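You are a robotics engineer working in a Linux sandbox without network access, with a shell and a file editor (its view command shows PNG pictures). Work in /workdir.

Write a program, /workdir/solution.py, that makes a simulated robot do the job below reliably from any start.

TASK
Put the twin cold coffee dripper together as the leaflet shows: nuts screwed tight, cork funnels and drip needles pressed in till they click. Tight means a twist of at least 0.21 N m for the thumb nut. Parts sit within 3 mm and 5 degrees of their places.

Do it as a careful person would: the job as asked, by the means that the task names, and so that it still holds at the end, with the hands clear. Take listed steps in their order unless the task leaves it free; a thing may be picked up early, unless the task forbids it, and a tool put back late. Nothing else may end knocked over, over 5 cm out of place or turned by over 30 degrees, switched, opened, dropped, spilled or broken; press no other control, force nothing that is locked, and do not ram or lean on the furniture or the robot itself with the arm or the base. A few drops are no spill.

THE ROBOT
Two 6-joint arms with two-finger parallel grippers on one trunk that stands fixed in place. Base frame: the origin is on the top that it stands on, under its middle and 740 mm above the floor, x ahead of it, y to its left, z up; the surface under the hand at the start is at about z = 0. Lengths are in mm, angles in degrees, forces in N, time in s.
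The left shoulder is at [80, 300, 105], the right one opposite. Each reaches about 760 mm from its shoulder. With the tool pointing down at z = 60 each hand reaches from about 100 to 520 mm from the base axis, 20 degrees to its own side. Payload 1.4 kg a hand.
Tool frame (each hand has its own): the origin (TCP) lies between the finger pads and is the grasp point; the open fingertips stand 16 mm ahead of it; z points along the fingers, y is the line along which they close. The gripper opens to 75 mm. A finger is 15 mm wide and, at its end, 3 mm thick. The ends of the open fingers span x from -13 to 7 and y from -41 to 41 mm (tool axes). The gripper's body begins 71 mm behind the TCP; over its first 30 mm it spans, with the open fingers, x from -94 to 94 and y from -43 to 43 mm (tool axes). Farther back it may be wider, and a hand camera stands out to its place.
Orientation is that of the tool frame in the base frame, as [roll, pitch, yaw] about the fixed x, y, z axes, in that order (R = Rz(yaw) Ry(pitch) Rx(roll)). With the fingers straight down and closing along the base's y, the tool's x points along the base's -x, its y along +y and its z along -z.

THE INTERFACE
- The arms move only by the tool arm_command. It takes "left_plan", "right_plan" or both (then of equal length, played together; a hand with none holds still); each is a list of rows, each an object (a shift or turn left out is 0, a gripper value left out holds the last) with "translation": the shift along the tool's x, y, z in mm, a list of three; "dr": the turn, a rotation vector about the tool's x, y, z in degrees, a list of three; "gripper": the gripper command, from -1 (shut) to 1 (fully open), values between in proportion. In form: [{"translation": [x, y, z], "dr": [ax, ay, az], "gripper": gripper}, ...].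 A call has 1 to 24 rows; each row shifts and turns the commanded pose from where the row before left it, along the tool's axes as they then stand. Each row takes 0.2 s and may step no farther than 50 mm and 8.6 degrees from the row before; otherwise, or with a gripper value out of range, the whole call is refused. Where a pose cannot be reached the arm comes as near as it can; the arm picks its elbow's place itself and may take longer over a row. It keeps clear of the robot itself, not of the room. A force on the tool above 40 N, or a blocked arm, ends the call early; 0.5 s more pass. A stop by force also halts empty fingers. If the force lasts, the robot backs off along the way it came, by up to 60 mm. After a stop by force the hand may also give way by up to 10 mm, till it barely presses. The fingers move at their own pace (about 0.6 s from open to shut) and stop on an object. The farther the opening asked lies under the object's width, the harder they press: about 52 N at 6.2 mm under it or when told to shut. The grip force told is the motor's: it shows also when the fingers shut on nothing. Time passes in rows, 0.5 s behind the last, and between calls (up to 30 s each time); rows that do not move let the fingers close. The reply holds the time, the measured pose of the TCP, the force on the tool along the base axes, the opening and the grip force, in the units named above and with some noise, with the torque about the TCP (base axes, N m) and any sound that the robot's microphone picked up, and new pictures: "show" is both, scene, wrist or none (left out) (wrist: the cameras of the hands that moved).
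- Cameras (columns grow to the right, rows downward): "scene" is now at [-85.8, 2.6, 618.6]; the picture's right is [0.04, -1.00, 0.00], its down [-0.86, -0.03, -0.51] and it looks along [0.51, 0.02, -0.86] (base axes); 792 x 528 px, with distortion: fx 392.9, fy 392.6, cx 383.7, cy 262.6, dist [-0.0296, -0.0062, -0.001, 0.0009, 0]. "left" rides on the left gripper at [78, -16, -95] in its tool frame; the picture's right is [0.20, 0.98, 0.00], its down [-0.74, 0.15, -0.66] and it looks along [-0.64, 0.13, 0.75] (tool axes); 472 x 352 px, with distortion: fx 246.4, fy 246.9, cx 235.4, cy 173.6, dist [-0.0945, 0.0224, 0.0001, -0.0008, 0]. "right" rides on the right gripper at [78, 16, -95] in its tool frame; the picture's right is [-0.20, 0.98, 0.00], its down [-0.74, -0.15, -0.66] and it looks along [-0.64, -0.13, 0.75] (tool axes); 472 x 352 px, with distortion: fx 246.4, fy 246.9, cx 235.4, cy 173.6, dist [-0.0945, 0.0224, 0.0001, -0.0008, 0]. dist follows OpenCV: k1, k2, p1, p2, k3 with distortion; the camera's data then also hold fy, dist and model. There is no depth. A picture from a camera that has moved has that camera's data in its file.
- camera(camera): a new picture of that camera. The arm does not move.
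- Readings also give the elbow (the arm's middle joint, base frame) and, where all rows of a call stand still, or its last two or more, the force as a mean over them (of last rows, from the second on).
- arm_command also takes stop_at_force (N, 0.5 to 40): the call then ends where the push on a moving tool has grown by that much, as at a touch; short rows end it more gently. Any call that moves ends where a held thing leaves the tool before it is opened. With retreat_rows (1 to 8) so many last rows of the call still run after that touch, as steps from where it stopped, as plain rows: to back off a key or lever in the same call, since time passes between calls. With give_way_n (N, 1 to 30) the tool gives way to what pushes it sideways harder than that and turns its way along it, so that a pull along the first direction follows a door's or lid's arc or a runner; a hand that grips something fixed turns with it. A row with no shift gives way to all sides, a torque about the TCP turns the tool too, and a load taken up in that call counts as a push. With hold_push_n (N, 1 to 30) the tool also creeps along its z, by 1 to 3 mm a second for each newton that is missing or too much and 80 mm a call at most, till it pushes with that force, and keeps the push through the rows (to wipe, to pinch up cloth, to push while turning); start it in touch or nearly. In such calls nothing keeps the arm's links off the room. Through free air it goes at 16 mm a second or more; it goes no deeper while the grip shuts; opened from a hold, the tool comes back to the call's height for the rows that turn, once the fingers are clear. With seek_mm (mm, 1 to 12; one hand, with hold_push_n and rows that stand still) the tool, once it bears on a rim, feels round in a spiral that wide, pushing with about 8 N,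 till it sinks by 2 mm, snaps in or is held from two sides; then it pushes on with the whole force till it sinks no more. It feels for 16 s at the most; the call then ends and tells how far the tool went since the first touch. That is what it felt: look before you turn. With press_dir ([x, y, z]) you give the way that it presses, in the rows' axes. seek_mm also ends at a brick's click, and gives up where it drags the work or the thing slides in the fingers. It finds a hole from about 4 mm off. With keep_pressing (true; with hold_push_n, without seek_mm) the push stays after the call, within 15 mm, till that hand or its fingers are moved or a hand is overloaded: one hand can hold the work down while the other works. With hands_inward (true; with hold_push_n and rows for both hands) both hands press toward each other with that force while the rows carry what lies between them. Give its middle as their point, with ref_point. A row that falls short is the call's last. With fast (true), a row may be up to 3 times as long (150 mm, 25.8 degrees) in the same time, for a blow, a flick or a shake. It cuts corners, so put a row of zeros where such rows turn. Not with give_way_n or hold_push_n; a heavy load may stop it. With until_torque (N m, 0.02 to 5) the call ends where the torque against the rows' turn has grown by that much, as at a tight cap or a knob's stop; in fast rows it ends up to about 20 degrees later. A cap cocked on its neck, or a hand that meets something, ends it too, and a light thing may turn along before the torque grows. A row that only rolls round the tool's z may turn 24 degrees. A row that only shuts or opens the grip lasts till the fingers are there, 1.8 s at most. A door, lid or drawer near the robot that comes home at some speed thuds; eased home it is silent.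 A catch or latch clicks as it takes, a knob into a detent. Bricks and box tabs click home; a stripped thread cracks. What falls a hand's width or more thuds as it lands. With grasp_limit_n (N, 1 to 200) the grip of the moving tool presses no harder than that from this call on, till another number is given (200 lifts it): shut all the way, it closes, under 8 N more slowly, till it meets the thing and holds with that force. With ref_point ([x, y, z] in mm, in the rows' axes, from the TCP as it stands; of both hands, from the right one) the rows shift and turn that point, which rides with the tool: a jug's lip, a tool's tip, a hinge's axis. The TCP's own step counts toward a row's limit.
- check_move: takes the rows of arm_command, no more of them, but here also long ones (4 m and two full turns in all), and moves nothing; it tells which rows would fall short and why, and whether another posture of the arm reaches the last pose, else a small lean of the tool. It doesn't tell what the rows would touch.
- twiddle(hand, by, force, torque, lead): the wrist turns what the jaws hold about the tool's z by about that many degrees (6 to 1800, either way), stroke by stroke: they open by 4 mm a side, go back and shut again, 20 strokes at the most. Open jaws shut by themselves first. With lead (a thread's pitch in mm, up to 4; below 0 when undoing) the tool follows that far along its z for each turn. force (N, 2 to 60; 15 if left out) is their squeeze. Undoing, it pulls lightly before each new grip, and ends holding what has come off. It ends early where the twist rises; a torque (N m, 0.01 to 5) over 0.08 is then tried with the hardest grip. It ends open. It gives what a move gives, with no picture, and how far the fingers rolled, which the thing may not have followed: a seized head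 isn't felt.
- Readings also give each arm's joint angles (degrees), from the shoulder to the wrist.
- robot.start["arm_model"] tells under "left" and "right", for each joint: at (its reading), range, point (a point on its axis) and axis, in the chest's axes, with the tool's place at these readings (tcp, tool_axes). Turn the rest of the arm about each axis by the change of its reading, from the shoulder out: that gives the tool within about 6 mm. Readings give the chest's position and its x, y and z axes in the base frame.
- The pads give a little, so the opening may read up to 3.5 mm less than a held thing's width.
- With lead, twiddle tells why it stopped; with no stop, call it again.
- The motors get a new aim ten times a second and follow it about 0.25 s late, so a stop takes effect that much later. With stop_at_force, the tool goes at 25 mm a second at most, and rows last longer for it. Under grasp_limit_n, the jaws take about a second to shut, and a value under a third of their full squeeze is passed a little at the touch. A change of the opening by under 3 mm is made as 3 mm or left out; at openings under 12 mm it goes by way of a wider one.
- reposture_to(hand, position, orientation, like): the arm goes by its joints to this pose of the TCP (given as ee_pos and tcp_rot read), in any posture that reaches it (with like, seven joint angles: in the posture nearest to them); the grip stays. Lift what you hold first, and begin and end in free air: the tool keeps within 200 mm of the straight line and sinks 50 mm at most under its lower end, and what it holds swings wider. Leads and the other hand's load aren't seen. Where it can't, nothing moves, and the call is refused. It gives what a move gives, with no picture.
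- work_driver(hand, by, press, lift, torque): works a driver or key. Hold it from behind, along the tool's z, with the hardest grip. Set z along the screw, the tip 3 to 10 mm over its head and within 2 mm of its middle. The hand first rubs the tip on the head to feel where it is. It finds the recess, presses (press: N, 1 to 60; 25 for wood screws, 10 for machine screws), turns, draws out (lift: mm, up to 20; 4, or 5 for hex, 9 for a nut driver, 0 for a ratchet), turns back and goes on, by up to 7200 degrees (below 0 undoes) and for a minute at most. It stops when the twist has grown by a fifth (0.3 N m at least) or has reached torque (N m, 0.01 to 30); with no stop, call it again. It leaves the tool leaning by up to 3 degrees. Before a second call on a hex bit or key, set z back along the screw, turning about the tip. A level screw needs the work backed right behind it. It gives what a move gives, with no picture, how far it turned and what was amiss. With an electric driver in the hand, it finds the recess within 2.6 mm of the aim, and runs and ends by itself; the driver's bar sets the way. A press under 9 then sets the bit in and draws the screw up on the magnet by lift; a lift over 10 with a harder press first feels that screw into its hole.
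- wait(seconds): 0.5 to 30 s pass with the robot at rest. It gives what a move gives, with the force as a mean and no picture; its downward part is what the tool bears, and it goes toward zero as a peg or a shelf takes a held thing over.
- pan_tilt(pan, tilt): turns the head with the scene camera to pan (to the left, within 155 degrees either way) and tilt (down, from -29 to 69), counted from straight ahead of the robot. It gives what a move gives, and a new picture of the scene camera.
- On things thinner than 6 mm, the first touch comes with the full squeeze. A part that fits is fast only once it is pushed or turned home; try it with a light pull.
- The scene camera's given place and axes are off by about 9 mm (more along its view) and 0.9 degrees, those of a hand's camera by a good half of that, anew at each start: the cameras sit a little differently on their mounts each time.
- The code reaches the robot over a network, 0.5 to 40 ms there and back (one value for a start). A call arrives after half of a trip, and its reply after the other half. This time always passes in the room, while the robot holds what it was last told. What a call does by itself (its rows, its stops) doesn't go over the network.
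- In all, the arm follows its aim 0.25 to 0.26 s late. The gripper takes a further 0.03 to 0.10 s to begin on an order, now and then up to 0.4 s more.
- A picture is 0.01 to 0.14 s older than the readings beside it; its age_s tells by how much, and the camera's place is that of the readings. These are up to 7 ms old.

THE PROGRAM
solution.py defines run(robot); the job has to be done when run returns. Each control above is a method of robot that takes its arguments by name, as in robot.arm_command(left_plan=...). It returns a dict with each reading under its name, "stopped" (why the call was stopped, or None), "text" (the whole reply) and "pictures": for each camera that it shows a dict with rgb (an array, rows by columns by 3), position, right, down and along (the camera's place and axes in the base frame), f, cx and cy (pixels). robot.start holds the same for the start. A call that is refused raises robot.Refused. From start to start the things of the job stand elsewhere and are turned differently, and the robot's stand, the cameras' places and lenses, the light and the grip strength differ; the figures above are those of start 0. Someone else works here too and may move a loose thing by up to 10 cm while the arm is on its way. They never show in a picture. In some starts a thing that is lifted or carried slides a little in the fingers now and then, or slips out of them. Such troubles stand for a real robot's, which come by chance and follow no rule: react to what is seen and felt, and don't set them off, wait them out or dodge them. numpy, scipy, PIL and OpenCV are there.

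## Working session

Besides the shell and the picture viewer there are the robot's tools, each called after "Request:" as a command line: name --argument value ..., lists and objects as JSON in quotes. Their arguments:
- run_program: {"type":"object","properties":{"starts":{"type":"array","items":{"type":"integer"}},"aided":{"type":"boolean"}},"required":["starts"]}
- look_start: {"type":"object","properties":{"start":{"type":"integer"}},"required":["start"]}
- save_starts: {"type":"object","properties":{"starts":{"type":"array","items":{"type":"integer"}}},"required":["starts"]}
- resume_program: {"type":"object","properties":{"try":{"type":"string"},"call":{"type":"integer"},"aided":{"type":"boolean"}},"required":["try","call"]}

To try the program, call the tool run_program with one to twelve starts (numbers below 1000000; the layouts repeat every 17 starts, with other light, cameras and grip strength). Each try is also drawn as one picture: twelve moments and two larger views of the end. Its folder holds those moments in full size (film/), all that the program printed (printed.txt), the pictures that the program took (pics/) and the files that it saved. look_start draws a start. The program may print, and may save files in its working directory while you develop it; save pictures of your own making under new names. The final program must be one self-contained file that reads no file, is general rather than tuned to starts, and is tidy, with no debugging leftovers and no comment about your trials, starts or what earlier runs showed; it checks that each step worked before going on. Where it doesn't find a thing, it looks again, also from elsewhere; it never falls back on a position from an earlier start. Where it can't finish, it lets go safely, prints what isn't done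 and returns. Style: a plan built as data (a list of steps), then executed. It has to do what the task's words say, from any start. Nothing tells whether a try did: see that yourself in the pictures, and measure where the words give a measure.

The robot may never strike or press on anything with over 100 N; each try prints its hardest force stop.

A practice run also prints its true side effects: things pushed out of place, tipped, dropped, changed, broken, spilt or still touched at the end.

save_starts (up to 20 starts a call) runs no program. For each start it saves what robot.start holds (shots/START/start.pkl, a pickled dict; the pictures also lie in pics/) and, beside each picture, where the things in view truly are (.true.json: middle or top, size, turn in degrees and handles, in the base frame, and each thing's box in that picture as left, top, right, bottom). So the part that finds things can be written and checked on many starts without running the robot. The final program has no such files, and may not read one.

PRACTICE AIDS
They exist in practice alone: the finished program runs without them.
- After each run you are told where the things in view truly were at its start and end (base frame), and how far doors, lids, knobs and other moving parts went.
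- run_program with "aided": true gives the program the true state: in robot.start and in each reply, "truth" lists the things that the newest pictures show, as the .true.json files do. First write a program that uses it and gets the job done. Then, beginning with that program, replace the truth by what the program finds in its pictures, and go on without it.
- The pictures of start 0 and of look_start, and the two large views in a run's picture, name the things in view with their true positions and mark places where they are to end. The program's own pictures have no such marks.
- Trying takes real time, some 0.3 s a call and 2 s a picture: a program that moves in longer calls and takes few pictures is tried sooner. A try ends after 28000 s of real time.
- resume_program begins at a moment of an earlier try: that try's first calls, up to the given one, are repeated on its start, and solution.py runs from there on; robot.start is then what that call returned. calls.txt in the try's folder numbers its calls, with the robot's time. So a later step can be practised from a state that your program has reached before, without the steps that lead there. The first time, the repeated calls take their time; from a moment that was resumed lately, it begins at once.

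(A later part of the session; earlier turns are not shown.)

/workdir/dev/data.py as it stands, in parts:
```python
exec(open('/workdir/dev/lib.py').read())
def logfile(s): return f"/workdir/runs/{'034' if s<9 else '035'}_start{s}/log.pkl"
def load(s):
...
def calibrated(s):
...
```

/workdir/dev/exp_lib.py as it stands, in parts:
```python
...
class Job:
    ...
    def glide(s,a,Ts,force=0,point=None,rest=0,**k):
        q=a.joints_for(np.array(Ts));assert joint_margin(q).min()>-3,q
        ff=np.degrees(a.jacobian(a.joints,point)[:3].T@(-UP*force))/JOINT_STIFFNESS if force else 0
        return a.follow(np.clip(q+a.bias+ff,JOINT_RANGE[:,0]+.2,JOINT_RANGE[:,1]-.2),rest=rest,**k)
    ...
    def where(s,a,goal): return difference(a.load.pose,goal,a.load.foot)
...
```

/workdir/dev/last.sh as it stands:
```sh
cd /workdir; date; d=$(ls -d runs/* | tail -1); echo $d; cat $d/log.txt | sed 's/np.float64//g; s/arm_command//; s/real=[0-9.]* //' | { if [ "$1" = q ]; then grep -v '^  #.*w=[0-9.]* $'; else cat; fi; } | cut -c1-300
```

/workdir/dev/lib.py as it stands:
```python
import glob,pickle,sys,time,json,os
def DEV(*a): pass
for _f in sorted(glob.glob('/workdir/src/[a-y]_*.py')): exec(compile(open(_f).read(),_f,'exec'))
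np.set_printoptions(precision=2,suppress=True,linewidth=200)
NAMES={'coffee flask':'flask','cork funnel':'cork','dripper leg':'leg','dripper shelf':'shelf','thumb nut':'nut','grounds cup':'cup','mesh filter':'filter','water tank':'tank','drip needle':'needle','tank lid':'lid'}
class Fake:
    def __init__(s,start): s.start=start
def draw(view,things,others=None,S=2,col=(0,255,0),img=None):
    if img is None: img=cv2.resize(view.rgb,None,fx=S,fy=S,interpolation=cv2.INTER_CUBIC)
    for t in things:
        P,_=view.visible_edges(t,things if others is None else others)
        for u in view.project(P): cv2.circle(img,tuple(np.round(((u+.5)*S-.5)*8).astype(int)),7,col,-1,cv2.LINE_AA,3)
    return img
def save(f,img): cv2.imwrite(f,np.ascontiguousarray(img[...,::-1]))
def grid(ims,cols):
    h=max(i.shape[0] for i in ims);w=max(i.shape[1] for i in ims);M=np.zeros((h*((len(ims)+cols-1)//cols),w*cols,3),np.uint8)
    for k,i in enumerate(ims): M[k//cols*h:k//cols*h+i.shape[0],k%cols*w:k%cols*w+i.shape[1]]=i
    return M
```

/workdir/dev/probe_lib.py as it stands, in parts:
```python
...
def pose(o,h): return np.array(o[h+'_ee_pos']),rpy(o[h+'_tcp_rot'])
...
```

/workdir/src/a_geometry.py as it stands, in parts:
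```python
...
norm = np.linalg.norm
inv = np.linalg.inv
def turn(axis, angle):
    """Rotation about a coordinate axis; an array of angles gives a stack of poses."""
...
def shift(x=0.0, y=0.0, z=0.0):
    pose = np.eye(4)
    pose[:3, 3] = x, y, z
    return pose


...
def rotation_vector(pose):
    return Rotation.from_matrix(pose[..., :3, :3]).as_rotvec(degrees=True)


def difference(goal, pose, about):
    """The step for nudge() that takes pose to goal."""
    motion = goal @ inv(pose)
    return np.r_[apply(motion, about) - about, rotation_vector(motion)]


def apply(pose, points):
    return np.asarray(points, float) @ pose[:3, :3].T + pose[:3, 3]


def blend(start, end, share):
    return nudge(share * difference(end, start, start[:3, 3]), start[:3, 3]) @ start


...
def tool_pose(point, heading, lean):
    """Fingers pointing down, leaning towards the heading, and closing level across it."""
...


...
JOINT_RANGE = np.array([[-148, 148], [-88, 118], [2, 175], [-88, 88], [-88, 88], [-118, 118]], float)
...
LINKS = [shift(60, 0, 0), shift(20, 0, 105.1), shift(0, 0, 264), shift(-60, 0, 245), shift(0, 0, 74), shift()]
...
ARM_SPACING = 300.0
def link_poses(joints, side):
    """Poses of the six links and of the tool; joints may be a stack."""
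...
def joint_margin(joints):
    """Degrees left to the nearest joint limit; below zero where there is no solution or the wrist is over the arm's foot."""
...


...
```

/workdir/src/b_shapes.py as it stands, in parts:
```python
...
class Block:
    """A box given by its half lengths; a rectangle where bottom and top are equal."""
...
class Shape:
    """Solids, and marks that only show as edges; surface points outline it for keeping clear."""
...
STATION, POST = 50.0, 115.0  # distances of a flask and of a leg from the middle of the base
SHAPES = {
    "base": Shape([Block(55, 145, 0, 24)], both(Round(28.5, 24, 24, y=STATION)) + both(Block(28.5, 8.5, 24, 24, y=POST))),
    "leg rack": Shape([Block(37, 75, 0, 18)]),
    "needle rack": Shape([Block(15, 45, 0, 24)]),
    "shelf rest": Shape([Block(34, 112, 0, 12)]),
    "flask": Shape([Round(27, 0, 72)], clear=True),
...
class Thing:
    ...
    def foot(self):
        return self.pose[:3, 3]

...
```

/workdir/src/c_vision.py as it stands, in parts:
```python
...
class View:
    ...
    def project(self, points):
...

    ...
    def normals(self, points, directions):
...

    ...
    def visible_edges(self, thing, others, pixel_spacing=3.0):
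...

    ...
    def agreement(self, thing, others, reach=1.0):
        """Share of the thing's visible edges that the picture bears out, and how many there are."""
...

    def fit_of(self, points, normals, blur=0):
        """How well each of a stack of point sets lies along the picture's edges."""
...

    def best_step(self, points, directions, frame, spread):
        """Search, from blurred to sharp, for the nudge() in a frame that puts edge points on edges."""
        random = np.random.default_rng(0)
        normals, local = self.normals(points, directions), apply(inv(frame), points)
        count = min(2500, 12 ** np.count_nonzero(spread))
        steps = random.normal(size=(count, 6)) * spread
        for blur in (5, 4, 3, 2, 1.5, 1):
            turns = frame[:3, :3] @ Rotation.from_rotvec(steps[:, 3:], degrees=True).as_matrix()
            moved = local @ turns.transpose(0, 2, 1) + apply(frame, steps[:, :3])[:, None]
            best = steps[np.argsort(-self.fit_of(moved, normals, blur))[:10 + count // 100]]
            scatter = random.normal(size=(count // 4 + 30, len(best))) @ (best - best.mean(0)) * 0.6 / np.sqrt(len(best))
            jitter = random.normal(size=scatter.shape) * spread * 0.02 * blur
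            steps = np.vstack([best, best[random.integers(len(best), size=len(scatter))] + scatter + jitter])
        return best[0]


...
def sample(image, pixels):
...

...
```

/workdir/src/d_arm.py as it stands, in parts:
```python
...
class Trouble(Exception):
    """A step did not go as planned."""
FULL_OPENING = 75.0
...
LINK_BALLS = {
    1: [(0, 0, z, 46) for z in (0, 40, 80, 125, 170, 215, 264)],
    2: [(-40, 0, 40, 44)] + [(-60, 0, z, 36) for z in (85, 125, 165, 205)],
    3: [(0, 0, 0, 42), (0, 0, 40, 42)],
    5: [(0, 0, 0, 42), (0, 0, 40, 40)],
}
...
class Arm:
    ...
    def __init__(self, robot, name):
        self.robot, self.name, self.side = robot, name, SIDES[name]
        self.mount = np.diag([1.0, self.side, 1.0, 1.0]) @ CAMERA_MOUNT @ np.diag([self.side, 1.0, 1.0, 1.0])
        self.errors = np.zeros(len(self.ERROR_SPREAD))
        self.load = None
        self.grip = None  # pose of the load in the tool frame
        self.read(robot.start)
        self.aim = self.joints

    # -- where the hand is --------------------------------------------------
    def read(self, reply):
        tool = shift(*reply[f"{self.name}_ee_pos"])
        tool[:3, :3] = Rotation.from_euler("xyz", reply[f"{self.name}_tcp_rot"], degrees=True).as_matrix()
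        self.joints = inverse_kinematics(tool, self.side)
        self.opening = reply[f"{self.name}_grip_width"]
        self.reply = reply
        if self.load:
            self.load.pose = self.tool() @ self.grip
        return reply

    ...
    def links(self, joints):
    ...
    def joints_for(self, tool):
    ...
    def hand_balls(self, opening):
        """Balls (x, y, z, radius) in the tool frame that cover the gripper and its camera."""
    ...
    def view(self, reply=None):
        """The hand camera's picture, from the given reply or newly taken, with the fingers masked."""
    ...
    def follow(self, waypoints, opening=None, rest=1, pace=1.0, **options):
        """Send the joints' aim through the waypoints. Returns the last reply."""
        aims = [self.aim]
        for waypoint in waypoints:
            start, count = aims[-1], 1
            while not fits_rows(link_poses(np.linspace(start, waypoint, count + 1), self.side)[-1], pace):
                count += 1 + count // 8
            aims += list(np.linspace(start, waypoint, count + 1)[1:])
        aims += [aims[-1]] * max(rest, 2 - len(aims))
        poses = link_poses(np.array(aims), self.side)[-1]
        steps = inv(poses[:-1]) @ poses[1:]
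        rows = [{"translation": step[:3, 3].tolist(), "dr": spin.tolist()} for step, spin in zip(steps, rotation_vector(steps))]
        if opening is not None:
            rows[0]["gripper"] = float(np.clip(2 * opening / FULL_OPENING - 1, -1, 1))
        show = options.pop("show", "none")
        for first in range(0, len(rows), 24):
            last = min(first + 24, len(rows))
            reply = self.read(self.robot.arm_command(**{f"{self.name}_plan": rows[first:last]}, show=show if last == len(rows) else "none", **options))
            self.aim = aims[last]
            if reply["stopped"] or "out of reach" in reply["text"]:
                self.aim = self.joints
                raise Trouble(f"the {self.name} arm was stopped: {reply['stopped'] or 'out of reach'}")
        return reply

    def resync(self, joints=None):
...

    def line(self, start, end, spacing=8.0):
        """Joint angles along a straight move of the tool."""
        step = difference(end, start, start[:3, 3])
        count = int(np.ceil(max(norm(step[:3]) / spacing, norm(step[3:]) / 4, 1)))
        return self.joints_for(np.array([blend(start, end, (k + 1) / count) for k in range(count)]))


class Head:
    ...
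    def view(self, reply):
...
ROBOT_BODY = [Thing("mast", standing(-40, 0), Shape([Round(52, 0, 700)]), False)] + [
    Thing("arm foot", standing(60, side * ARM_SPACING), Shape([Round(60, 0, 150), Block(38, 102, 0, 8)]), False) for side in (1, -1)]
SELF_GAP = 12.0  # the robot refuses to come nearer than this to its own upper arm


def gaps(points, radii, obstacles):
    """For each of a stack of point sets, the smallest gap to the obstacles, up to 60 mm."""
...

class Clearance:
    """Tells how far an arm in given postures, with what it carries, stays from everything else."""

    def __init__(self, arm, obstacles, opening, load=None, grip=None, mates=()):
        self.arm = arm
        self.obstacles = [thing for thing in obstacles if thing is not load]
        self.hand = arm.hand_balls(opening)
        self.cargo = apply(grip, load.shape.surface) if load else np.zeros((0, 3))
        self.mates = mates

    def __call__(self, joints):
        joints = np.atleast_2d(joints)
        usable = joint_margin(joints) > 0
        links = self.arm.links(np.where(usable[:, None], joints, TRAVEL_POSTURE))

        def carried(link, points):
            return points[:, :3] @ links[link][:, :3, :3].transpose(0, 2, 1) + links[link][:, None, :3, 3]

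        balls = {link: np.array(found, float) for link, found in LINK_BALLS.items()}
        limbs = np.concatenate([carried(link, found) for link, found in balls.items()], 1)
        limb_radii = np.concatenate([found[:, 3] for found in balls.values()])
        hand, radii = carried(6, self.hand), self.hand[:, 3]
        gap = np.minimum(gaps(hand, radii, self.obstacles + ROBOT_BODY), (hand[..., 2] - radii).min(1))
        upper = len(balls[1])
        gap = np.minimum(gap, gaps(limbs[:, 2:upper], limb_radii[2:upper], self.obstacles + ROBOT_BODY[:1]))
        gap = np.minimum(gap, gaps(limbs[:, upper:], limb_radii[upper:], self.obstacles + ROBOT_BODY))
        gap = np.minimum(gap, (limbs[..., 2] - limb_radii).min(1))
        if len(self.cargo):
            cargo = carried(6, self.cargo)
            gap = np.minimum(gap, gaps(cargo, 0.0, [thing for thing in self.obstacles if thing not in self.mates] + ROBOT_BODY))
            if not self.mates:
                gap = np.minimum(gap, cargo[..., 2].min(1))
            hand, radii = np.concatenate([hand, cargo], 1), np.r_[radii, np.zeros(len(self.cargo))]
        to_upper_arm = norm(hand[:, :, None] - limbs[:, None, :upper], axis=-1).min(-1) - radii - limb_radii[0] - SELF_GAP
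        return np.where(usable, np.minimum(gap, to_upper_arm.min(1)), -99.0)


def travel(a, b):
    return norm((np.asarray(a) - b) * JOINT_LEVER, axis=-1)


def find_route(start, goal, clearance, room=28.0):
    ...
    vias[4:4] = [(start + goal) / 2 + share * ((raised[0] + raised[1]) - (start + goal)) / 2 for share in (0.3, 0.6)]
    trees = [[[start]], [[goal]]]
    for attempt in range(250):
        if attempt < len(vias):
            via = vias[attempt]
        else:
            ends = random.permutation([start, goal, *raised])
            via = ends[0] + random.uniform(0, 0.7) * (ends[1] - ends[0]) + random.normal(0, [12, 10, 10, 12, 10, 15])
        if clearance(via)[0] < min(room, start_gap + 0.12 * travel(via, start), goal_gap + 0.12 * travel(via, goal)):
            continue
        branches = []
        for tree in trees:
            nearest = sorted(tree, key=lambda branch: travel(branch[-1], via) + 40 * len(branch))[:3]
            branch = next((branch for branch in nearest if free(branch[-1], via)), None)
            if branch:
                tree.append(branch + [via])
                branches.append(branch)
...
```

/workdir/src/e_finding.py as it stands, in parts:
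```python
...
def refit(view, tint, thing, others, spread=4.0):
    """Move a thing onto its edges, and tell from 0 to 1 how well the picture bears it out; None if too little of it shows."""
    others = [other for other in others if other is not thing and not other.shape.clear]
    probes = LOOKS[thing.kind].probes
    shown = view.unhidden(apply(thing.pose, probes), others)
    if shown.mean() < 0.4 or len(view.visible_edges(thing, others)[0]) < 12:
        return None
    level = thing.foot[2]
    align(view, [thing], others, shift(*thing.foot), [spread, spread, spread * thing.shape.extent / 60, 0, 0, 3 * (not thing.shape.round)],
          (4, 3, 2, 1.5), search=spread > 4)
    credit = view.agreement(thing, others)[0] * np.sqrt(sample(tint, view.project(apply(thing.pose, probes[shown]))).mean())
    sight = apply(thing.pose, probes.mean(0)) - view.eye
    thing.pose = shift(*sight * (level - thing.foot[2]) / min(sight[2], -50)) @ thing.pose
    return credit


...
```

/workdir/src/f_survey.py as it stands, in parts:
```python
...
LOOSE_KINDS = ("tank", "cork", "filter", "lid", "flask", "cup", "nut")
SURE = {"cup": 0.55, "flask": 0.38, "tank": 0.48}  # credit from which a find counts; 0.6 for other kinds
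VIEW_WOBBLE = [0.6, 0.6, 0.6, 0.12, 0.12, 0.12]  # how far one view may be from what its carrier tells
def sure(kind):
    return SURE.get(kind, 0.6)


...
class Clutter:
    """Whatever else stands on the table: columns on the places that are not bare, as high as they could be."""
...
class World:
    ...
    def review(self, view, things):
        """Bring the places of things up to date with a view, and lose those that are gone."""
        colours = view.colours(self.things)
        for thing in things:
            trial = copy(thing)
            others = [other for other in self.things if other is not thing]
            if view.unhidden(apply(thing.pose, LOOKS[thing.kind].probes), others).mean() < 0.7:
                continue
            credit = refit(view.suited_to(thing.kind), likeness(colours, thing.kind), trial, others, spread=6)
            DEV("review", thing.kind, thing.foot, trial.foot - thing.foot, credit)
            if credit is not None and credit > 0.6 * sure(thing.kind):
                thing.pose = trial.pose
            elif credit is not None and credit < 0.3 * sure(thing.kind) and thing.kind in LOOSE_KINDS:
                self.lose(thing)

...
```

View /tmp/a.png

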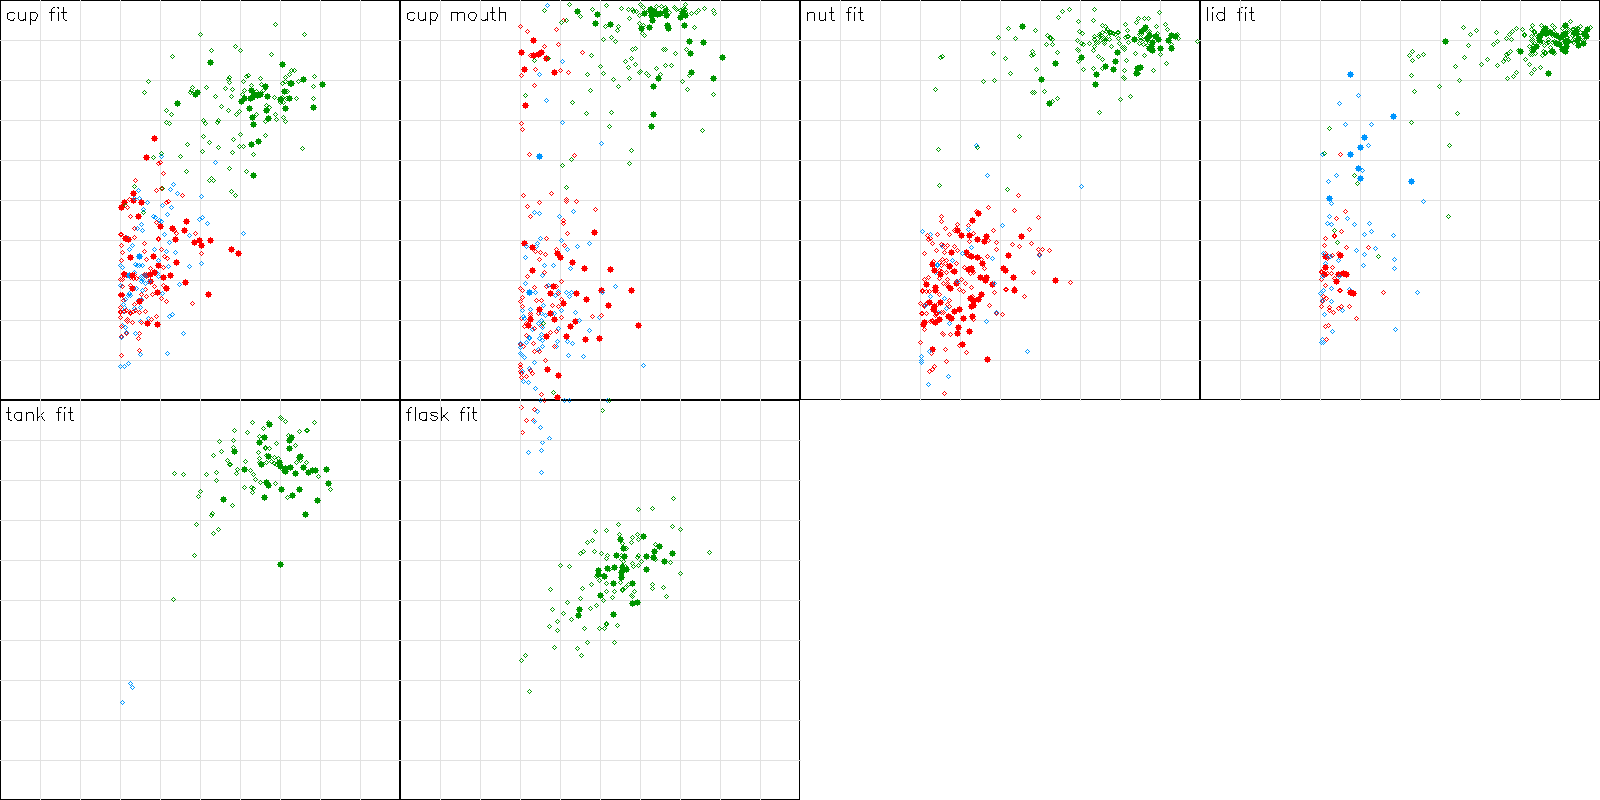

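```bash
cd /workdir && python3 - <<'E'
p='src/e_finding.py';s=open(p).read()
s=s.replace('''    credit = view.agreement(thing, others)[0] * np.sqrt(sample(tint, view.project(apply(thing.pose, probes[shown]))).mean())
''','''    credit = view.bears_out(thing, others) * sample(tint, view.project(apply(thing.pose, probes[shown]))).mean() ** 0.25
''')
open(p,'w').write(s)
p='src/c_vision.py';s=open(p).read()
s=s.replace('''    def best_step(self''','''    def bears_out(self, thing, others):
        """From 0 to 1, how well a thing's edges match those of the picture in place and direction."""
        points, directions = self.visible_edges(thing, others)
        if not len(points):
            return 0.0
        return max(0.0, self.fit_of(points, self.normals(points, directions))) * np.sqrt(self.agreement(thing, others)[0])

    def best_step(self''')
open(p,'w').write(s)
p='src/f_survey.py';s=open(p).read()
s=s.replace('''SURE = {"cup": 0.55, "flask": 0.38, "tank": 0.48}  # credit from which a find counts; 0.6 for other kinds''','''SURE = {"cup": 0.46, "flask": 0.28, "tank": 0.42}  # credit from which a find counts, where it is less than usual''')
s=s.replace("SURE.get(kind, 0.6)","SURE.get(kind, 0.58)").replace("credit < 0.3 * sure","credit < 0.4 * sure")
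open(p,'w').write(s)

p='src/d_arm.py';s=open(p).read()
a=s.index('class Clearance:');b=s.index('def travel(a, b)')
s=s[:a]+'''class Clearance:
    """Tells how far an arm in given postures, with what it carries, stays from everything else.

    The hand is meant to come close to the table and to the things in `close`, so its gaps to those
    count for more. The load is not checked against its mates.
    """

    def __init__(self, arm, obstacles, opening, cargo=None, close=(), mates=(), floor=-CLOSE_BONUS):
        self.arm, self.close, self.mates, self.floor = arm, list(close), mates, floor
        self.obstacles = [thing for thing in obstacles if thing not in close]
        self.hand = arm.hand_balls(opening)
        self.cargo = cargo

    def __call__(self, joints):
        flat = np.reshape(joints, (-1, 6))
        usable = joint_margin(flat) > 0
        gap = np.full(len(flat), -99.0)
        if usable.any():
            gap[usable] = self.smallest_gaps(self.arm.links(flat[usable]))
        return gap.reshape(np.shape(joints)[:-1])

    def smallest_gaps(self, links):
        def carried(link, points):
            return points[:, :3] @ links[link][:, :3, :3].transpose(0, 2, 1) + links[link][:, None, :3, 3]

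        balls = {link: np.array(found, float) for link, found in LINK_BALLS.items()}
        limbs = np.concatenate([carried(link, found) for link, found in balls.items()], 1)
        limb_radii, upper = np.concatenate([found[:, 3] for found in balls.values()]), len(balls[1])
        hand, radii = carried(6, self.hand), self.hand[:, 3]
        found = [gaps(hand, radii, self.obstacles + ROBOT_BODY), gaps(hand, radii, self.close) + CLOSE_BONUS,
                 (hand[..., 2] - radii).min(1) - self.floor, (limbs[:, upper:, 2] - limb_radii[upper:]).min(1) - self.floor,
                 gaps(limbs[:, 2:upper], limb_radii[2:upper], self.obstacles + self.close + ROBOT_BODY[:1]),
                 gaps(limbs[:, upper:], limb_radii[upper:], self.obstacles + self.close + ROBOT_BODY)]
        if self.cargo is not None:
            cargo = carried(6, self.cargo)
            found.append(gaps(cargo, 0.0, [thing for thing in self.obstacles + self.close if thing not in self.mates] + ROBOT_BODY))
            if self.floor > 0:
                found.append(cargo[..., 2].min(1) - self.floor)
            hand, radii = np.concatenate([hand, cargo], 1), np.r_[radii, np.zeros(len(self.cargo))]
        along = links[1][:, None, :3, 2]
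        offset = hand - links[1][:, None, :3, 3]
        beside = offset - along * np.clip((offset * along).sum(-1, keepdims=True), 0, LINKS[2][2, 3])
        found.append((norm(beside, axis=-1) - radii).min(1) - limb_radii[0] - SELF_GAP)
        return np.min(found, 0)


'''+s[b:]
s=s.replace('''SELF_GAP = 12.0  # the robot refuses to come nearer than this to its own upper arm
''','''SELF_GAP = 12.0  # the robot refuses to come nearer than this to its own upper arm
CLOSE_BONUS = 8.0
TRAVEL_FLOOR = 85.0  # hand and load travel so high that, with room to spare, they pass over any loose part
''')
s=s.replace("if clearance(via)[0] <","if clearance(via) <")
s=s.replace('''        self.reply = reply
''','''        self.reply = reply
        self.clicked |= "snap" in str(reply.get("heard"))
''')
s=s.replace('''        self.grip = None  # pose of the load in the tool frame
''','''        self.grip = None  # pose of the load in the tool frame
        self.bias = np.zeros(6)  # by how much the aim has to lead for the joints to arrive
        self.clicked = False
''')
s=s.replace('''    def line(self, start, end, spacing=8.0):
        """Joint angles along a straight move of the tool."""
        step = difference(end, start, start[:3, 3])
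        count = int(np.ceil(max(norm(step[:3]) / spacing, norm(step[3:]) / 4, 1)))
        return self.joints_for(np.array([blend(start, end, (k + 1) / count) for k in range(count)]))
''','''    def glide(self, tools, rest=0, **options):
        """Move through nearby tool poses, one row each."""
        joints = self.joints_for(np.array(tools))
        if joint_margin(joints).min() < -3:
            raise Trouble(f"the {self.name} arm does not reach there")
        return self.follow(np.clip(joints + self.bias, JOINT_RANGE[:, 0] + 0.2, JOINT_RANGE[:, 1] - 0.2), rest=rest, **options)

    def learn_bias(self, tool, gain):
        self.bias = np.clip(self.bias + gain * (self.joints_for(tool) - self.joints), -3, 3)

    def settle(self, tool, tolerance=1.5):
        """Creep up on a tool pose in free air."""
        for _ in range(3):
            error = self.tool()[:3, 3] - tool[:3, 3]
            if norm(error / [1, 1, 1.5]) < tolerance:
                return
            self.learn_bias(tool, 0.8)
            self.glide([tool])
''')
s=s.replace('''        aims += [aims[-1]] * max(rest, 2 - len(aims))
        poses = link_poses(np.array(aims), self.side)[-1]
        steps = inv(poses[:-1]) @ poses[1:]
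        rows = [{"translation": step[:3, 3].tolist(), "dr": spin.tolist()} for step, spin in zip(steps, rotation_vector(steps))]
        if opening is not None:
            rows[0]["gripper"] = float(np.clip(2 * opening / FULL_OPENING - 1, -1, 1))
        show = options.pop("show", "none")
        for first in range(0, len(rows), 24):
            last = min(first + 24, len(rows))
            reply = self.read(self.robot.arm_command(**{f"{self.name}_plan": rows[first:last]}, show=show if last == len(rows) else "none", **options))
            self.aim = aims[last]
            if reply["stopped"] or "out of reach" in reply["text"]:
                self.aim = self.joints
                raise Trouble(f"the {self.name} arm was stopped: {reply['stopped'] or 'out of reach'}")
        return reply
''','''        return self.send(aims[1:] + [aims[-1]] * rest, {} if opening is None else {0: opening}, **options)

    def send(self, aims, openings, show="none", **options):
        """Send one row for each aim of the joints; openings maps the number of a row to the opening asked from there on."""
        poses = link_poses(np.array([self.aim, *aims]), self.side)[-1]
        steps = inv(poses[:-1]) @ poses[1:]
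        rows = [{"translation": step[:3, 3].tolist(), "dr": spin.tolist()} for step, spin in zip(steps, rotation_vector(steps))]
        for number, opening in openings.items():
            rows[number]["gripper"] = float(np.clip(2 * opening / FULL_OPENING - 1, -1, 1))
        for first in range(0, len(rows), 24):
            last = min(first + 24, len(rows))
            reply = self.command(rows[first:last], show=show if last == len(rows) else "none", **options)
            self.aim = aims[last - 1]
        return reply

    def command(self, rows, **options):
        reply = self.read(self.robot.arm_command(**{f"{self.name}_plan": rows}, **options))
        if reply["stopped"] or "out of reach" in reply["text"]:
            raise Trouble(f"the {self.name} arm was stopped: {reply['stopped'] or 'out of reach'}")
        return reply
''')
open(p,'w').write(s)
E
cat > src/g_grasping.py <<'E'


# ---------------------------------------------------------------------------
# Choosing the arm, and the way it holds a part
# ---------------------------------------------------------------------------
ANY_HEADING = tuple(range(-180, 180, 10))


@dataclass(frozen=True)
class Hold:
    """How the fingers take a kind of part."""
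    height: float  # of the pads on the part
    depth: float  # of that place beyond the TCP
    width: float
    opening: float  # before and after the grip
    lift: float  # how far the part comes straight up from where it lay
    leans: tuple  # of the fingers, the best first
    headings: tuple = ANY_HEADING

    def tool(self, heading, lean):
        """The tool's pose in the part's frame."""
        return tool_pose((0, 0, self.height), heading, lean) @ shift(1.5, 0, -self.depth)


HOLDS = {
    "flask": Hold(60, 4, 53.5, 75, 30, (15, 22, 8, 30, 38, 45, 52)),
    "cork": Hold(12, 10, 54.5, 75, 25, (10, 4, 16, 22, 28, 34, 39)),
    "leg": Hold(102, 4, 15.5, 40, 22, (30, 24, 36, 18, 42, 48), (0, 180)),
    "shelf": Hold(5, 10, 57.5, 75, 25, (25, 30, 20, 15, 10, 35), (-90, 90)),
    "nut": Hold(11, 10, 26.5, 46, 25, (22, 16, 28, 10, 34, 39)),
    "cup": Hold(56, 4, 53.5, 75, 30, (28, 22, 35, 16, 42, 50)),
    "filter": Hold(54, 9, 11, 34, 25, (35, 28, 42, 22, 50)),
    "tank": Hold(62, 4, 55.5, 75, 25, (35, 42, 28, 50)),
    "needle": Hold(81, 9, 11, 34, 30, (50, 46, 54, 58, 62)),
    "lid": Hold(13, 10, 54.5, 75, 25, (42, 39, 45, 36)),
}


def raised(pose, height):
    return shift(z=height) @ pose


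def way_up(arm, tools, lift, top):
    """Postures that lead up from a stack of tool poses: straight up by the lift, then back along the fingers to a height.

    Where the arm does not reach that as it stands, the hand leans further out or in on the way.
    """
    lifted = raised(tools, lift)
    outward = turn(Z, np.degrees(np.arctan2(lifted[..., 1, 3] - arm.side * ARM_SPACING, lifted[..., 0, 3] - LINKS[0][0, 3])))
    end = np.full(tools.shape[:-2] + (6,), np.nan)
    for extra in (0, 10, -10, 20, -20, 30):
        high = lifted.copy()
        high[..., :3, :3] = (outward @ turn(Y, -extra) @ inv(outward) @ lifted)[..., :3, :3]
        back = np.maximum(top - high[..., 2, 3], 25) / np.maximum(-high[..., 2, 2], 0.5)
        high[..., :3, 3] -= back[..., None] * high[..., :3, 2]
        joints = arm.joints_for(high)
        end = np.where((np.isnan(end[..., 0]) & (joint_margin(joints) > 3))[..., None], joints, end)
    straight = [arm.joints_for(raised(tools, height)) for height in np.linspace(0, lift, int(lift / 9) + 2)]
    return np.stack([*straight, *np.linspace(straight[-1], end, 6)[1:]], -2)


@dataclass(frozen=True)
class Berth:
    """A pose at which a part is taken or left, and what surrounds it there."""
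    kind: str
    pose: np.ndarray
    lift: float
    obstacles: list
    close: list = ()  # things that the fingers are meant to come close to
    mates: list = None  # things that the part may touch as it is put there; None where it is only taken

    @property
    def top(self):
        return TRAVEL_FLOOR + 25 + HOLDS[self.kind].height

    def merit(self, arm, headings, lean, clutter):
        """How good each heading is for an arm, and the postures on its way up from there; far below zero where it will not do."""
        hold = HOLDS[self.kind]
        tools = hold.tool(np.array(headings, float), lean)
        ways = way_up(arm, self.pose @ tools, self.lift, self.top)
        margin = joint_margin(ways).min(1)
        merits, usable = np.full(len(ways), -999.0), margin > 2.5
        if usable.any():
            cargo = None if self.mates is None else apply(inv(tools[0]), SHAPES[self.kind].surface)
            samples = ways[usable][:, [0, ways.shape[1] - 6, -4, -1]]
            gap = Clearance(arm, self.obstacles, hold.opening, cargo, self.close, self.mates or ())(samples).min(1)
            room = Clearance(arm, [clutter], hold.opening, floor=-100)(samples).min(1)
            twist = np.abs(samples[:, 0, 4:]) @ [0.04, 0.03]
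            merits[usable] = (np.minimum(margin[usable], 8) + np.minimum(gap, 14) + 0.3 * np.minimum(room, 25) + 0.4 * np.minimum(room, 0)
                              - twist - 100 * (gap < 4) - 100 * (room < -35))
        return merits, ways

    def best(self, arm, lean, clutter):
        """The best heading for an arm and a lean, with its merit."""
        headings = HOLDS[self.kind].headings
        merits, _ = self.merit(arm, headings, lean, clutter)
        return merits.max(), headings[merits.argmax()]


@dataclass(frozen=True)
class Carry:
    """One way to bring a part from one berth to another."""
    merit: float
    source: Berth
    target: Berth
    arm: Arm
    lean: float
    pick_heading: float
    place_heading: float


FULL_MERIT = 29.5  # of a berth that leaves nothing to be desired


def best_carry(sources, target, arms, clutter, leans=None):
    """The best way to bring one of the parts to the target, preferring the first arm; None where there is none."""
    leans = leans or HOLDS[target.kind].leans
    options = sorted((0.25 * abs(lean - leans[0]) + 3 * rank, rank, lean) for rank in range(len(arms)) for lean in leans)
    best = None
    for cost, rank, lean in options:
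        to_beat = best.merit + 2 if best else 0.0
        if 2 * FULL_MERIT - cost < to_beat:
            break
        place_merit, place_heading = target.best(arms[rank], lean, clutter)
        for source in sources if place_merit + FULL_MERIT - cost > to_beat else ():
            pick_merit, pick_heading = source.best(arms[rank], lean, clutter)
            merit = pick_merit + place_merit - cost
            if merit > (best.merit if best else 0.0):
                best = Carry(merit, source, target, arms[rank], lean, pick_heading, place_heading)
    return best
E
cat > src/h_plan.py <<'E'


# ---------------------------------------------------------------------------
# The plan
# ---------------------------------------------------------------------------
@dataclass(frozen=True)
class Seat:
    """Where a kind of part goes, with heights counted from the table or, for the way in, from the seat."""
    places: tuple  # distances to the left of the base's middle
    height: float
    entry: float  # where the part meets the rim that it has to pass
    over: float  # from where it has to come straight down
    guides: tuple = ()  # kinds of parts that show where the seat is, as it has some play
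    stop: float = 0.0  # where the fingers let go, or begin to press
    press: bool = False


STATIONS, POSTS = (STATION, -STATION), (POST, -POST)
SEATS = {
    "flask": Seat(STATIONS, 19, 5, 5),
    "cork": Seat(STATIONS, 83.5, 7.5, 7.5, ("flask",), stop=6, press=True),
    "leg": Seat(POSTS, 8, 16, 16),
    "shelf": Seat((0.0,), 126, 26, 26),
    "nut": Seat(POSTS, 136, 16, 16, ("shelf", "leg"), stop=6),
    "cup": Seat(STATIONS, 118, 18, 18, ("shelf", "nut")),
    "filter": Seat(STATIONS, 140, 46, 46, ("shelf", "cup")),
    "tank": Seat(STATIONS, 179, 7, 21, ("shelf", "cup", "filter")),
    "needle": Seat(STATIONS, 212, 16, 62, ("cup", "tank"), press=True),
    "lid": Seat(STATIONS, 267, 34, 34, ("tank", "needle"), stop=5),
}


@dataclass(frozen=True)
class Step:
    action: str  # a method of Job
    kind: str
    place: float

    def __str__(self):
        side = "left " if self.place > 0 else "right " if self.place < 0 else ""
        return f"{self.action} the {side}{self.kind}"


def build_plan():
    """The steps in the order of the leaflet."""
    plan = []
    for kind, seat in SEATS.items():
        for place in seat.places:
            plan.append(Step("fit", kind, place))
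            if kind == "nut":
                plan.append(Step("tighten", kind, place))
    return plan
E
cat > dev/t6.py <<'E'
exec(open('/workdir/dev/data.py').read())
def true_clutter(b):
    B=lambda x0,x1,y0,y1,h:Thing('c',b@shift((x0+x1)/2-370,(y0+y1)/2,0),Shape([Block((x1-x0)/2,(y1-y0)/2,0,h)]))
    out=[B(336,452,388,486,122),B(355,445,405,487,165),B(226,426,-605,-410,35),B(220,330,430,700,45)]
    for y0,y1 in((-210,210),(-820,-393),(393,820)): out.append(Thing('c',b@shift(173,(y0+y1)/2,0)@turn(Y,35),Shape([Block(3,(y1-y0)/2,0,305)])))
    return out
for s in map(int,sys.argv[1:]):
    arms,head,TT,V=calibrated(s);t0=time.time();b=TT[0].pose;A=list(arms.values())
    C=Clutter([V[0],V[1 if TT[0].foot[1]>0 else 2]],TT);TC=true_clutter(b);done=[];out=[]
    TT=[t for i,t in enumerate(TT) if not any(u.kind==t.kind and norm(u.foot-t.foot)<90 and t.kind=='tank' for u in TT[:i])]
    for st in build_plan():
        if st.action!='fit': continue
        k=st.kind;seat=SEATS[k];src=[t for t in TT if t.kind==k and t not in done]
        if not src: out.append(f'{k}:none');continue
        S=[Berth(k,t.pose,HOLDS[k].lift,TT,[t]) for t in src];pose=b@shift(0,st.place,seat.height)
        tg=Berth(k,raised(pose,seat.stop),seat.over+10-seat.stop,done+[t for t in TT if t not in done and t.kind!=k],[t for t in done if t.kind in seat.guides],done+TT[:1])
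        c=best_carry(S,tg,A,C)
        if c is None:
            t=src[0];out.append(f'\n  {k}:FAIL{(t.foot[:2]-[0,b[1,3]]).round()}'+str([[round(max(B.best(a,l,C)[0] for l in HOLDS[k].leans)) for a in A] for B in(S[0],tg)])+'\n  ')
        else:
            t=c.source.close[0];A.sort(key=lambda a:a is not c.arm)
            w=c.source.merit(c.arm,[c.pick_heading],c.lean,C)[1][0];g=Clearance(c.arm,TC,HOLDS[k].opening,floor=-100)(w).min()
            out.append(f'{k[:3]}:{c.arm.name[0]}{c.lean}/{c.merit:.0f}'+(f'!{g:.0f}' if g<10 else ''))
        t.pose=pose;done.append(t)
    print(s,round(b[1,3]),' '.join(out),round(time.time()-t0),flush=True)
E
export OMP_NUM_THREADS=1 OPENBLAS_NUM_THREADS=1 && (python3 dev/t6.py 0 1 2 3 4 5 6 7 8 > /tmp/o1.txt 2>&1 & python3 dev/t6.py 9 10 11 12 13 14 15 16 > /tmp/o2.txt 2>&1; wait; cat /tmp/o1.txt /tmp/o2.txt | sed 's/np.float64//g' | cut -c1-330)
```

```text
0 -28 fla:l15/58 fla:r15/51 cor:r10/57 cor:r16/54 leg:r30/55 leg:r30/56 she:r25/54 nut:r28/53 nut:r34/51 cup:r28/57 cup:l35/40 fil:l42/53 fil:r50/49 tan:l35/55 
  tank:FAIL[ 654. -298.][[-999, -108], [29, 29]]
   nee:l54/58 nee:l58/57 lid:l45/55 lid:r39/30 3
1 66 fla:l15/59 fla:r15/53 cor:l10/54 cor:r28/42 leg:l30/53 leg:l30/55 she:l25/54 nut:l16/50 nut:r39/47 cup:r35/56 cup:l28/56 fil:l35/56 fil:l42/54 tan:l35/55 tan:r35/52 nee:l50/56 nee:l54/58 lid:l42/55 lid:l45/54 3
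2 68 fla:l15/55 fla:r45/41 cor:l16/51 cor:l10/42!4 leg:l30/56 leg:l30/55 she:l30/52 nut:l22/55 nut:l22/54 cup:r35/53 cup:l35/47!9 fil:l35/54 fil:r35/51 tan:l35/56 tan:l42/56 nee:l50/58 nee:l50/59 lid:l42/53 lid:r45/50 4
3 273 fla:l15/59 fla:l30/53 cor:l10/57 cor:l16/54 leg:l30/57 leg:l30/57 she:l15/45 nut:l10/43!8 nut:none cup:l28/59 cup:l35/33 fil:l35/56 fil:l35/56 tan:l35/59 tan:l35/51 nee:l50/58 nee:l50/57 lid:l39/51 lid:l39/50 3
4 -71 fla:l15/59 fla:l30/55 cor:l16/55 cor:r10/54 leg:r24/53 leg:r24/55 she:r20/54 nut:r22/54 nut:r22/55 cup:r28/59 cup:l42/49 fil:l35/55 
  filter:FAIL[ 675. -289.][[-999, -104], [27, 27]]
   tan:r35/55 tan:l50/42 nee:l54/58 
  needle:FAIL[ 237. -244.][[29, -143], [-999, 29]]
   lid:r42/53 lid:r42/55 3
5 261 fla:l15/57 fla:l30/53 cor:l10/55 cor:l10/55 leg:l30/57 leg:l30/57 
  shelf:FAIL[246.   1.][[27, 29], [-999, -999]]
   nut:l22/54 nut:l22/51 cup:l28/58 cup:l28/57 fil:l35/56 fil:l42/53 tan:l42/52 tan:l50/49 nee:l50/58 nee:l50/57 lid:l42/55 lid:l42/53 3
6 -232 fla:r15/56 fla:r22/55!5 cor:r10/57 cor:r10/57 leg:r30/57 leg:r30/57 she:r25/49 nut:r22/55 nut:r22/55 cup:r28/59 cup:r28/59 fil:r35/56 
  filter:FAIL[134.  51.][[-116, 29], [27, -999]]
   tan:r35/58 
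  tank:FAIL[ 643. -306.][[-108, -999], [29, -999]]
   nee:r50/56 nee:r46/53 lid:r39/54 lid:r39/50 3
7 175 fla:l15/56 fla:l22/55 cor:l10/57 cor:l10/56 leg:l30/58 leg:l30/55 she:l25/53 nut:l22/54 
  nut:FAIL[146. 138.][[-132, -126], [29, 29]]
   cup:l28/59 cup:l28/56 fil:l35/55 fil:l42/50 tan:l50/55 tan:l42/49 nee:l50/58 nee:l50/57 lid:l39/55 
  lid:FAIL[ 463. -138.][[-88, 13], [29, -999]]
   3
8 70 fla:l15/58 fla:r15/55 cor:l10/53 cor:r16/52 leg:l30/53 leg:l30/55 she:l25/54 nut:l22/54 nut:r22/51 cup:r35/56 cup:l28/55 fil:l35/55!3 fil:r50/41 tan:l35/55 tan:l35/56 nee:l50/59 nee:l50/56 lid:l42/54 lid:l45/45!2 3
9 269 fla:l15/59 fla:l15/58 cor:l10/56 cor:l10/54 leg:l30/57 leg:l30/57 
  shelf:FAIL[236.  -0.][[27, 29], [-999, -999]]
   nut:l22/55 
  nut:FAIL[107. 144.][[-92, -999], [29, 29]]
   cup:l28/59 cup:l42/29 fil:l35/54 fil:l35/53 tan:l35/59 tan:l35/59 nee:l50/58 nee:l50/57 lid:l42/54 lid:l45/53!-2 3
10 14 fla:l15/58 fla:r15/56 cor:r16/54 cor:r10/57 leg:l30/53 leg:l30/54 she:l25/55 nut:l10/52 nut:r39/43 cup:r28/58 cup:l28/56 fil:l35/56 fil:r35/53 tan:r42/57 tan:l42/49 nee:l50/58 nee:l54/58 lid:l39/55 lid:r45/39 3
11 -39 fla:l15/59 fla:r15/55 cor:r16/54 cor:r10/56 leg:r36/53 leg:r36/53 she:r25/53 nut:r28/51 nut:l39/37 cup:l28/57 cup:l35/54 fil:l35/56 fil:l42/54 tan:l35/55!7 tan:r35/54 nee:l50/56 nee:l58/57 lid:l45/54 lid:r42/51 2
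12 77 fla:l15/53 fla:r15/54 cor:l16/51 cor:r39/37!9 leg:l30/53 leg:l24/53 she:l25/53 nut:l22/54 nut:l22/52 cup:l28/58 cup:r28/54 fil:r42/52 fil:l35/53 tan:l42/57 tan:l35/53 nee:l50/58 nee:l50/59 lid:l39/56 lid:l42/46 4
13 275 fla:l15/59 fla:l15/59 cor:l10/56 cor:l10/56 leg:l30/57 leg:l30/57 
  shelf:FAIL[245.  -1.][[27, -999], [-999, -999]]
   nut:l22/54 
  nut:FAIL[155. 113.][[-93, -999], [29, 29]]
   cup:l28/59 cup:l16/45 fil:l35/56 fil:l35/56 tan:l50/50 tan:l42/50 nee:l50/58 nee:l50/58 lid:l45/55 lid:l39/45 3
14 262 fla:l15/59 fla:l15/58 cor:l10/57 cor:l39/19!-3 leg:l30/58 leg:l30/57 
  shelf:FAIL[255.   1.][[26, 26], [-999, -999]]
   nut:l22/55 nut:r39/47 cup:l28/55 cup:l42/54 fil:l35/56 fil:l35/53 tan:l35/59 tan:l50/45 nee:l50/58 nee:l50/58 lid:l42/55 lid:l45/53 3
15 175 fla:l15/56 fla:l22/55 cor:l10/57 cor:l10/55 leg:l30/58 leg:l30/55 she:l25/51 nut:l28/50 nut:r39/41 cup:l28/56 cup:l42/32 fil:l35/54 fil:l35/54 tan:l35/58 tan:r50/44 nee:l50/56 nee:l50/58 lid:l42/50 lid:l42/48 3
16 273 fla:l15/59 fla:l38/52 cor:l4/56 cor:l10/55 leg:l30/58 leg:l30/57 she:l10/44 nut:l22/53 
  nut:FAIL[146.  -1.][[-149, -96], [29, 29]]
   cup:l28/57 cup:l28/55 fil:l35/55 fil:l35/55 tan:l35/58 tan:l50/47 nee:l50/58 nee:l50/57 lid:l45/51 
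  lid:FAIL[ 474. -124.][[-86, -98], [29, -999]]
   4
```

```bash
cd /workdir && cat > /tmp/m.py <<'E'
exec(open('/workdir/dev/data.py').read())
cases=[(0,'tank',654,-298),(4,'filter',675,-289),(6,'tank',643,-306),(6,'filter',134,51),(7,'nut',146,138),(7,'lid',463,-138),(9,'nut',107,144),(13,'nut',155,113),(16,'nut',146,-1),(16,'lid',474,-124),(14,'cork',630,-270),(9,'shelf',0,0),(13,'shelf',0,0)]
for s,k,x,y in cases:
    arms,head,TT,V=calibrated(s);b=TT[0].pose;C=Clutter([V[0],V[1 if TT[0].foot[1]>0 else 2]],TT)
    t=min([t for t in TT if t.kind==k],key=lambda t:norm(t.foot[:2]-[x,y+b[1,3]]));h=HOLDS[k];lift=h.lift;pose=t.pose
    O=[u for u in TT if u.kind not in list(SEATS)[:list(SEATS).index(k)] ]
    if k=='shelf': pose=b@shift(0,0,126);lift=36;O=[]
    print(s,k,t.foot.round())
    for a in arms.values():
        R=[]
        for lean in range(-40,71,5):
            H=np.array(h.headings if k=='shelf' else np.arange(-180,180,5.),float);w=way_up(a,pose@h.tool(H,lean),lift,TRAVEL_FLOOR+25+h.height)
            m=joint_margin(w);g=Clearance(a,O,h.opening,None,[t])(w);c=Clearance(a,[C],h.opening,floor=-100)(w);n=w.shape[1]-6
            for i in range(len(H)): R.append((lean,H[i],m[i,0],m[i,n],m[i].min(),g[i,0],g[i,n],g[i].min(),c[i].min()))
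        R=np.array(R)
        for name,sc in (('grasp',np.minimum(R[:,2]+4,R[:,5])),('way',np.minimum(R[:,4]+4,R[:,7])),('clut',np.minimum(np.minimum(R[:,4]+4,R[:,7]),8+R[:,8]/5))):
            if sc.max()>-50: print('   ',a.name,name,R[sc.argmax()].round())
E
python3 /tmp/m.py
```

```text
0 tank [ 654. -326.    0.]
    right grasp [ 55.   0.  83.  83.  70.  18.  18.  18. -28.]
    right way [ 55.   0.  83.  83.  70.  18.  18.  18. -28.]
    right clut [ 70. -10.  58.  63.  40.  11.  18.  11. -23.]
4 filter [ 675. -360.   -0.]
    right grasp [ 35.  -5.  26. -99. -99.  19. -99. -99. -99.]
    right way [ 50.  -5.  71.  67.  64.  19.  22.  19. -36.]
    right clut [ 70.  -5.  60.  64.  42.   9.  23.   9. -36.]
6 tank [ 643. -538.    0.]
    right grasp [ 55. -25.  76.  73.  73.  18.  18.  18. -45.]
    right way [ 55. -25.  76.  73.  73.  18.  18.  18. -45.]
    right clut [ 70. -10.  62.  67.  48.  13.  18.  13. -35.]
6 filter [ 134. -181.    0.]
    left grasp [-15.  30.  16.  12.  12.  20.  26.  20.  27.]
    left way [-25.  30.  19.  18.  18.  20.  25.  20.  46.]
    left clut [-40.  30.  23.  23.  16.  19.  24.  19.  55.]
    right grasp [ 0. 25. 24. 18.  5. 20. 25. 20. 26.]
    right way [-20.  50.  16.  10.   6.  11.  14.  11.  11.]
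    right clut [-20.  50.  16.  10.   6.  11.  14.  11.  11.]
7 nut [146. 312.   0.]
    left grasp [-35.  40.  21.  15.   4.   6.   6. -13. -13.]
    left way [-20.  50.  27.  19.   4.   5.   3.   3.   3.]
    left clut [-20.  50.  27.  19.   4.   5.   3.   3.   3.]
    right grasp [ 50. 130.  32.  21.  18.   2.   2.   2.   2.]
    right way [ 50. 130.  32.  21.  18.   2.   2.   2.   2.]
    right clut [ 50. 130.  32.  21.  18.   2.   2.   2.   2.]
7 lid [463.  37.  -0.]
    left grasp [ 10. -30.  20.  14.  14.  13.  25.  13.   9.]
    left way [ 10. -30.  20.  14.  14.  13.  25.  13.   9.]
    left clut [ 20. -30.  42.  37.  24.  12.  25.  12.  24.]
    right grasp [20. 35. 28. 22.  7. 12. 23. 12. -6.]
    right way [20. 20. 26. 19. 19. 12. 25. 12. -4.]
    right clut [35. 25. 60. 55. 45. 12. 24. 12. 27.]
9 nut [107. 414.   0.]
    left grasp [-35.  20.  20.  14.   5.   7.   6.  -7.  -7.]
    left way [ 0. 10. 29. 26.  8.  6.  9.  6.  6.]
    left clut [ 0. 10. 29. 26.  8.  6.  9.  6.  6.]
    right grasp [ 65. 110.  25.  16.  16. -23. -23. -23. -23.]
    right way [ 65. 110.  25.  16.  16. -23. -23. -23. -23.]
    right clut [ 65. 110.  25.  16.  16. -23. -23. -23. -23.]
13 nut [155. 388.  -0.]
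    left grasp [-15.  85.  29.  22.   4.  15.  20.  15.  17.]
    left way [-5. 90. 31. 25.  8. 13. 15. 13. 15.]
    left clut [-5. 90. 31. 25.  8. 13. 15. 13. 15.]
    right grasp [ 55.  95.  22. -99. -99.  -5. -99. -99. -99.]
    right way [ 55.  90.  28.  17.  17. -11. -11. -11. -11.]
    right clut [ 55.  90.  28.  17.  17. -11. -11. -11. -11.]
16 nut [146. 271.  -0.]
    left grasp [-30.  35.  25.  18. -99.   5.  -4. -99. -99.]
    left way [-20.  25.  27.  20.   4.  -2.  -5.  -5.  -5.]
    left clut [-20.  25.  27.  20.   4.  -2.  -5.  -5.  -5.]
    right grasp [-35. -35.  10.  10.  10.  13.  18.  13.  16.]
    right way [-35. -35.  10.  10.  10.  13.  18.  13.  16.]
    right clut [-35. -35.  10.  10.  10.  13.  18.  13.  16.]
16 lid [474. 149.   0.]
    left grasp [  0. -50.  18.  12.  12.  13.  17.  13. -16.]
    left way [  0. -50.  18.  12.  12.  13.  17.  13. -16.]
    left clut [25. 40. 41. 36. 18. 12. 22. 12. 19.]
    right grasp [ 50. 105.  20. -99. -99.  10. -99. -99. -99.]
    right way [ 50. 100.  39.  32.  20.  10.  12.  10. -62.]
    right clut [45. 30. 65. 62. 61.  7. 17.  7. -4.]
14 cork [628.   2.  -0.]
    left grasp [ 40. -55.  27. -99. -99.  11. -99. -99. -99.]
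    left way [ 40. -50.  34.  24.  24.  11.  23.  11. -43.]
    left clut [50. 15. 40. 33. 33.  7. 17.  4.  5.]
    right grasp [ 40.  40.  23. -99. -99.  11. -99. -99. -99.]
    right way [ 50.  65.  37.  30.  30.  10.  23.  10. -50.]
    right clut [ 50.  30.  60.  57.  57.  10.  14.  10. -32.]
9 shelf [236. 269.  12.]
    left grasp [-10.  90.  10.   2.   2.  60.  60.  60.  60.]
    left way [-15.  90.  10.   2.   2.  60.  60.  60.  60.]
    left clut [-15.  90.  10.   2.   2.  60.  60.  60.  60.]
    right grasp [65. 90. 55. 45. 45. 60. 60. 60. 16.]
    right way [70. 90. 54. 54. 51. 60. 60. 60. 23.]
    right clut [70. 90. 54. 54. 51. 60. 60. 60. 23.]
13 shelf [245. 274.  12.]
    left grasp [-15.  90.  11.   2.   2.  60.  60.  60.  60.]
    left way [-15.  90.  11.   2.   2.  60.  60.  60.  60.]
    left clut [-15.  90.  11.   2.   2.  60.  60.  60.  60.]
    right grasp [70. 90. 56. 50. 50. 60. 60. 60. 25.]
    right way [70. 90. 56. 50. 50. 60. 60. 60. 25.]
    right clut [70. 90. 56. 50. 50. 60. 60. 60. 25.]
```

```bash
cd /workdir && ls runs/*/probe.pkl; cat > /tmp/m.py <<'E'
exec(open('/workdir/dev/lib.py').read())
import re,collections
for f in glob.glob('/workdir/runs/*/probe.pkl'):
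    D=pickle.load(open(f,'rb'));print(len(D))
    c=collections.Counter(re.sub(r'[0-9.]+','N',t)[:230] for q,t in D)
    for t,n in c.most_common(8): print(n,repr(t))
E
python3 /tmp/m.py
```

```text
runs/026_start0/probe.pkl
264
68 'every row is in reach'
13 "right hand would fall short: row N, N, N, N, N (row N: the arm would meet the robot's body; short by N mm and N degrees; no clear posture reaches the last pose from here)"
11 "right hand would fall short: row N, N, N, N, N, N, N (row N: the arm would meet the robot's body; short by N mm and N degrees; no clear posture reaches the last pose from here)"
9 "right hand would fall short: row N, N, N, N, N, N, N, N (row N: the arm would meet the robot's body; short by N mm and N degrees; no clear posture reaches the last pose from here)"
8 "right hand would fall short: row N, N, N, N, N, N (row N: the arm would meet the robot's body; short by N mm and N degrees; no clear posture reaches the last pose from here)"
8 "right hand would fall short: row N, N, N, N (row N: the arm would meet the robot's body; short by N mm and N degrees; no clear posture reaches the last pose from here)"
6 "right hand would fall short: row N, N (row N: the arm would meet the robot's body; short by N mm and N degrees; no clear posture reaches the last pose from here)"
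6 "right hand would fall short: row N, N, N, N, N, N, N, N, N (row N: the arm would meet the robot's body; short by N mm and N degrees; no clear posture reaches the last pose from here)"
```

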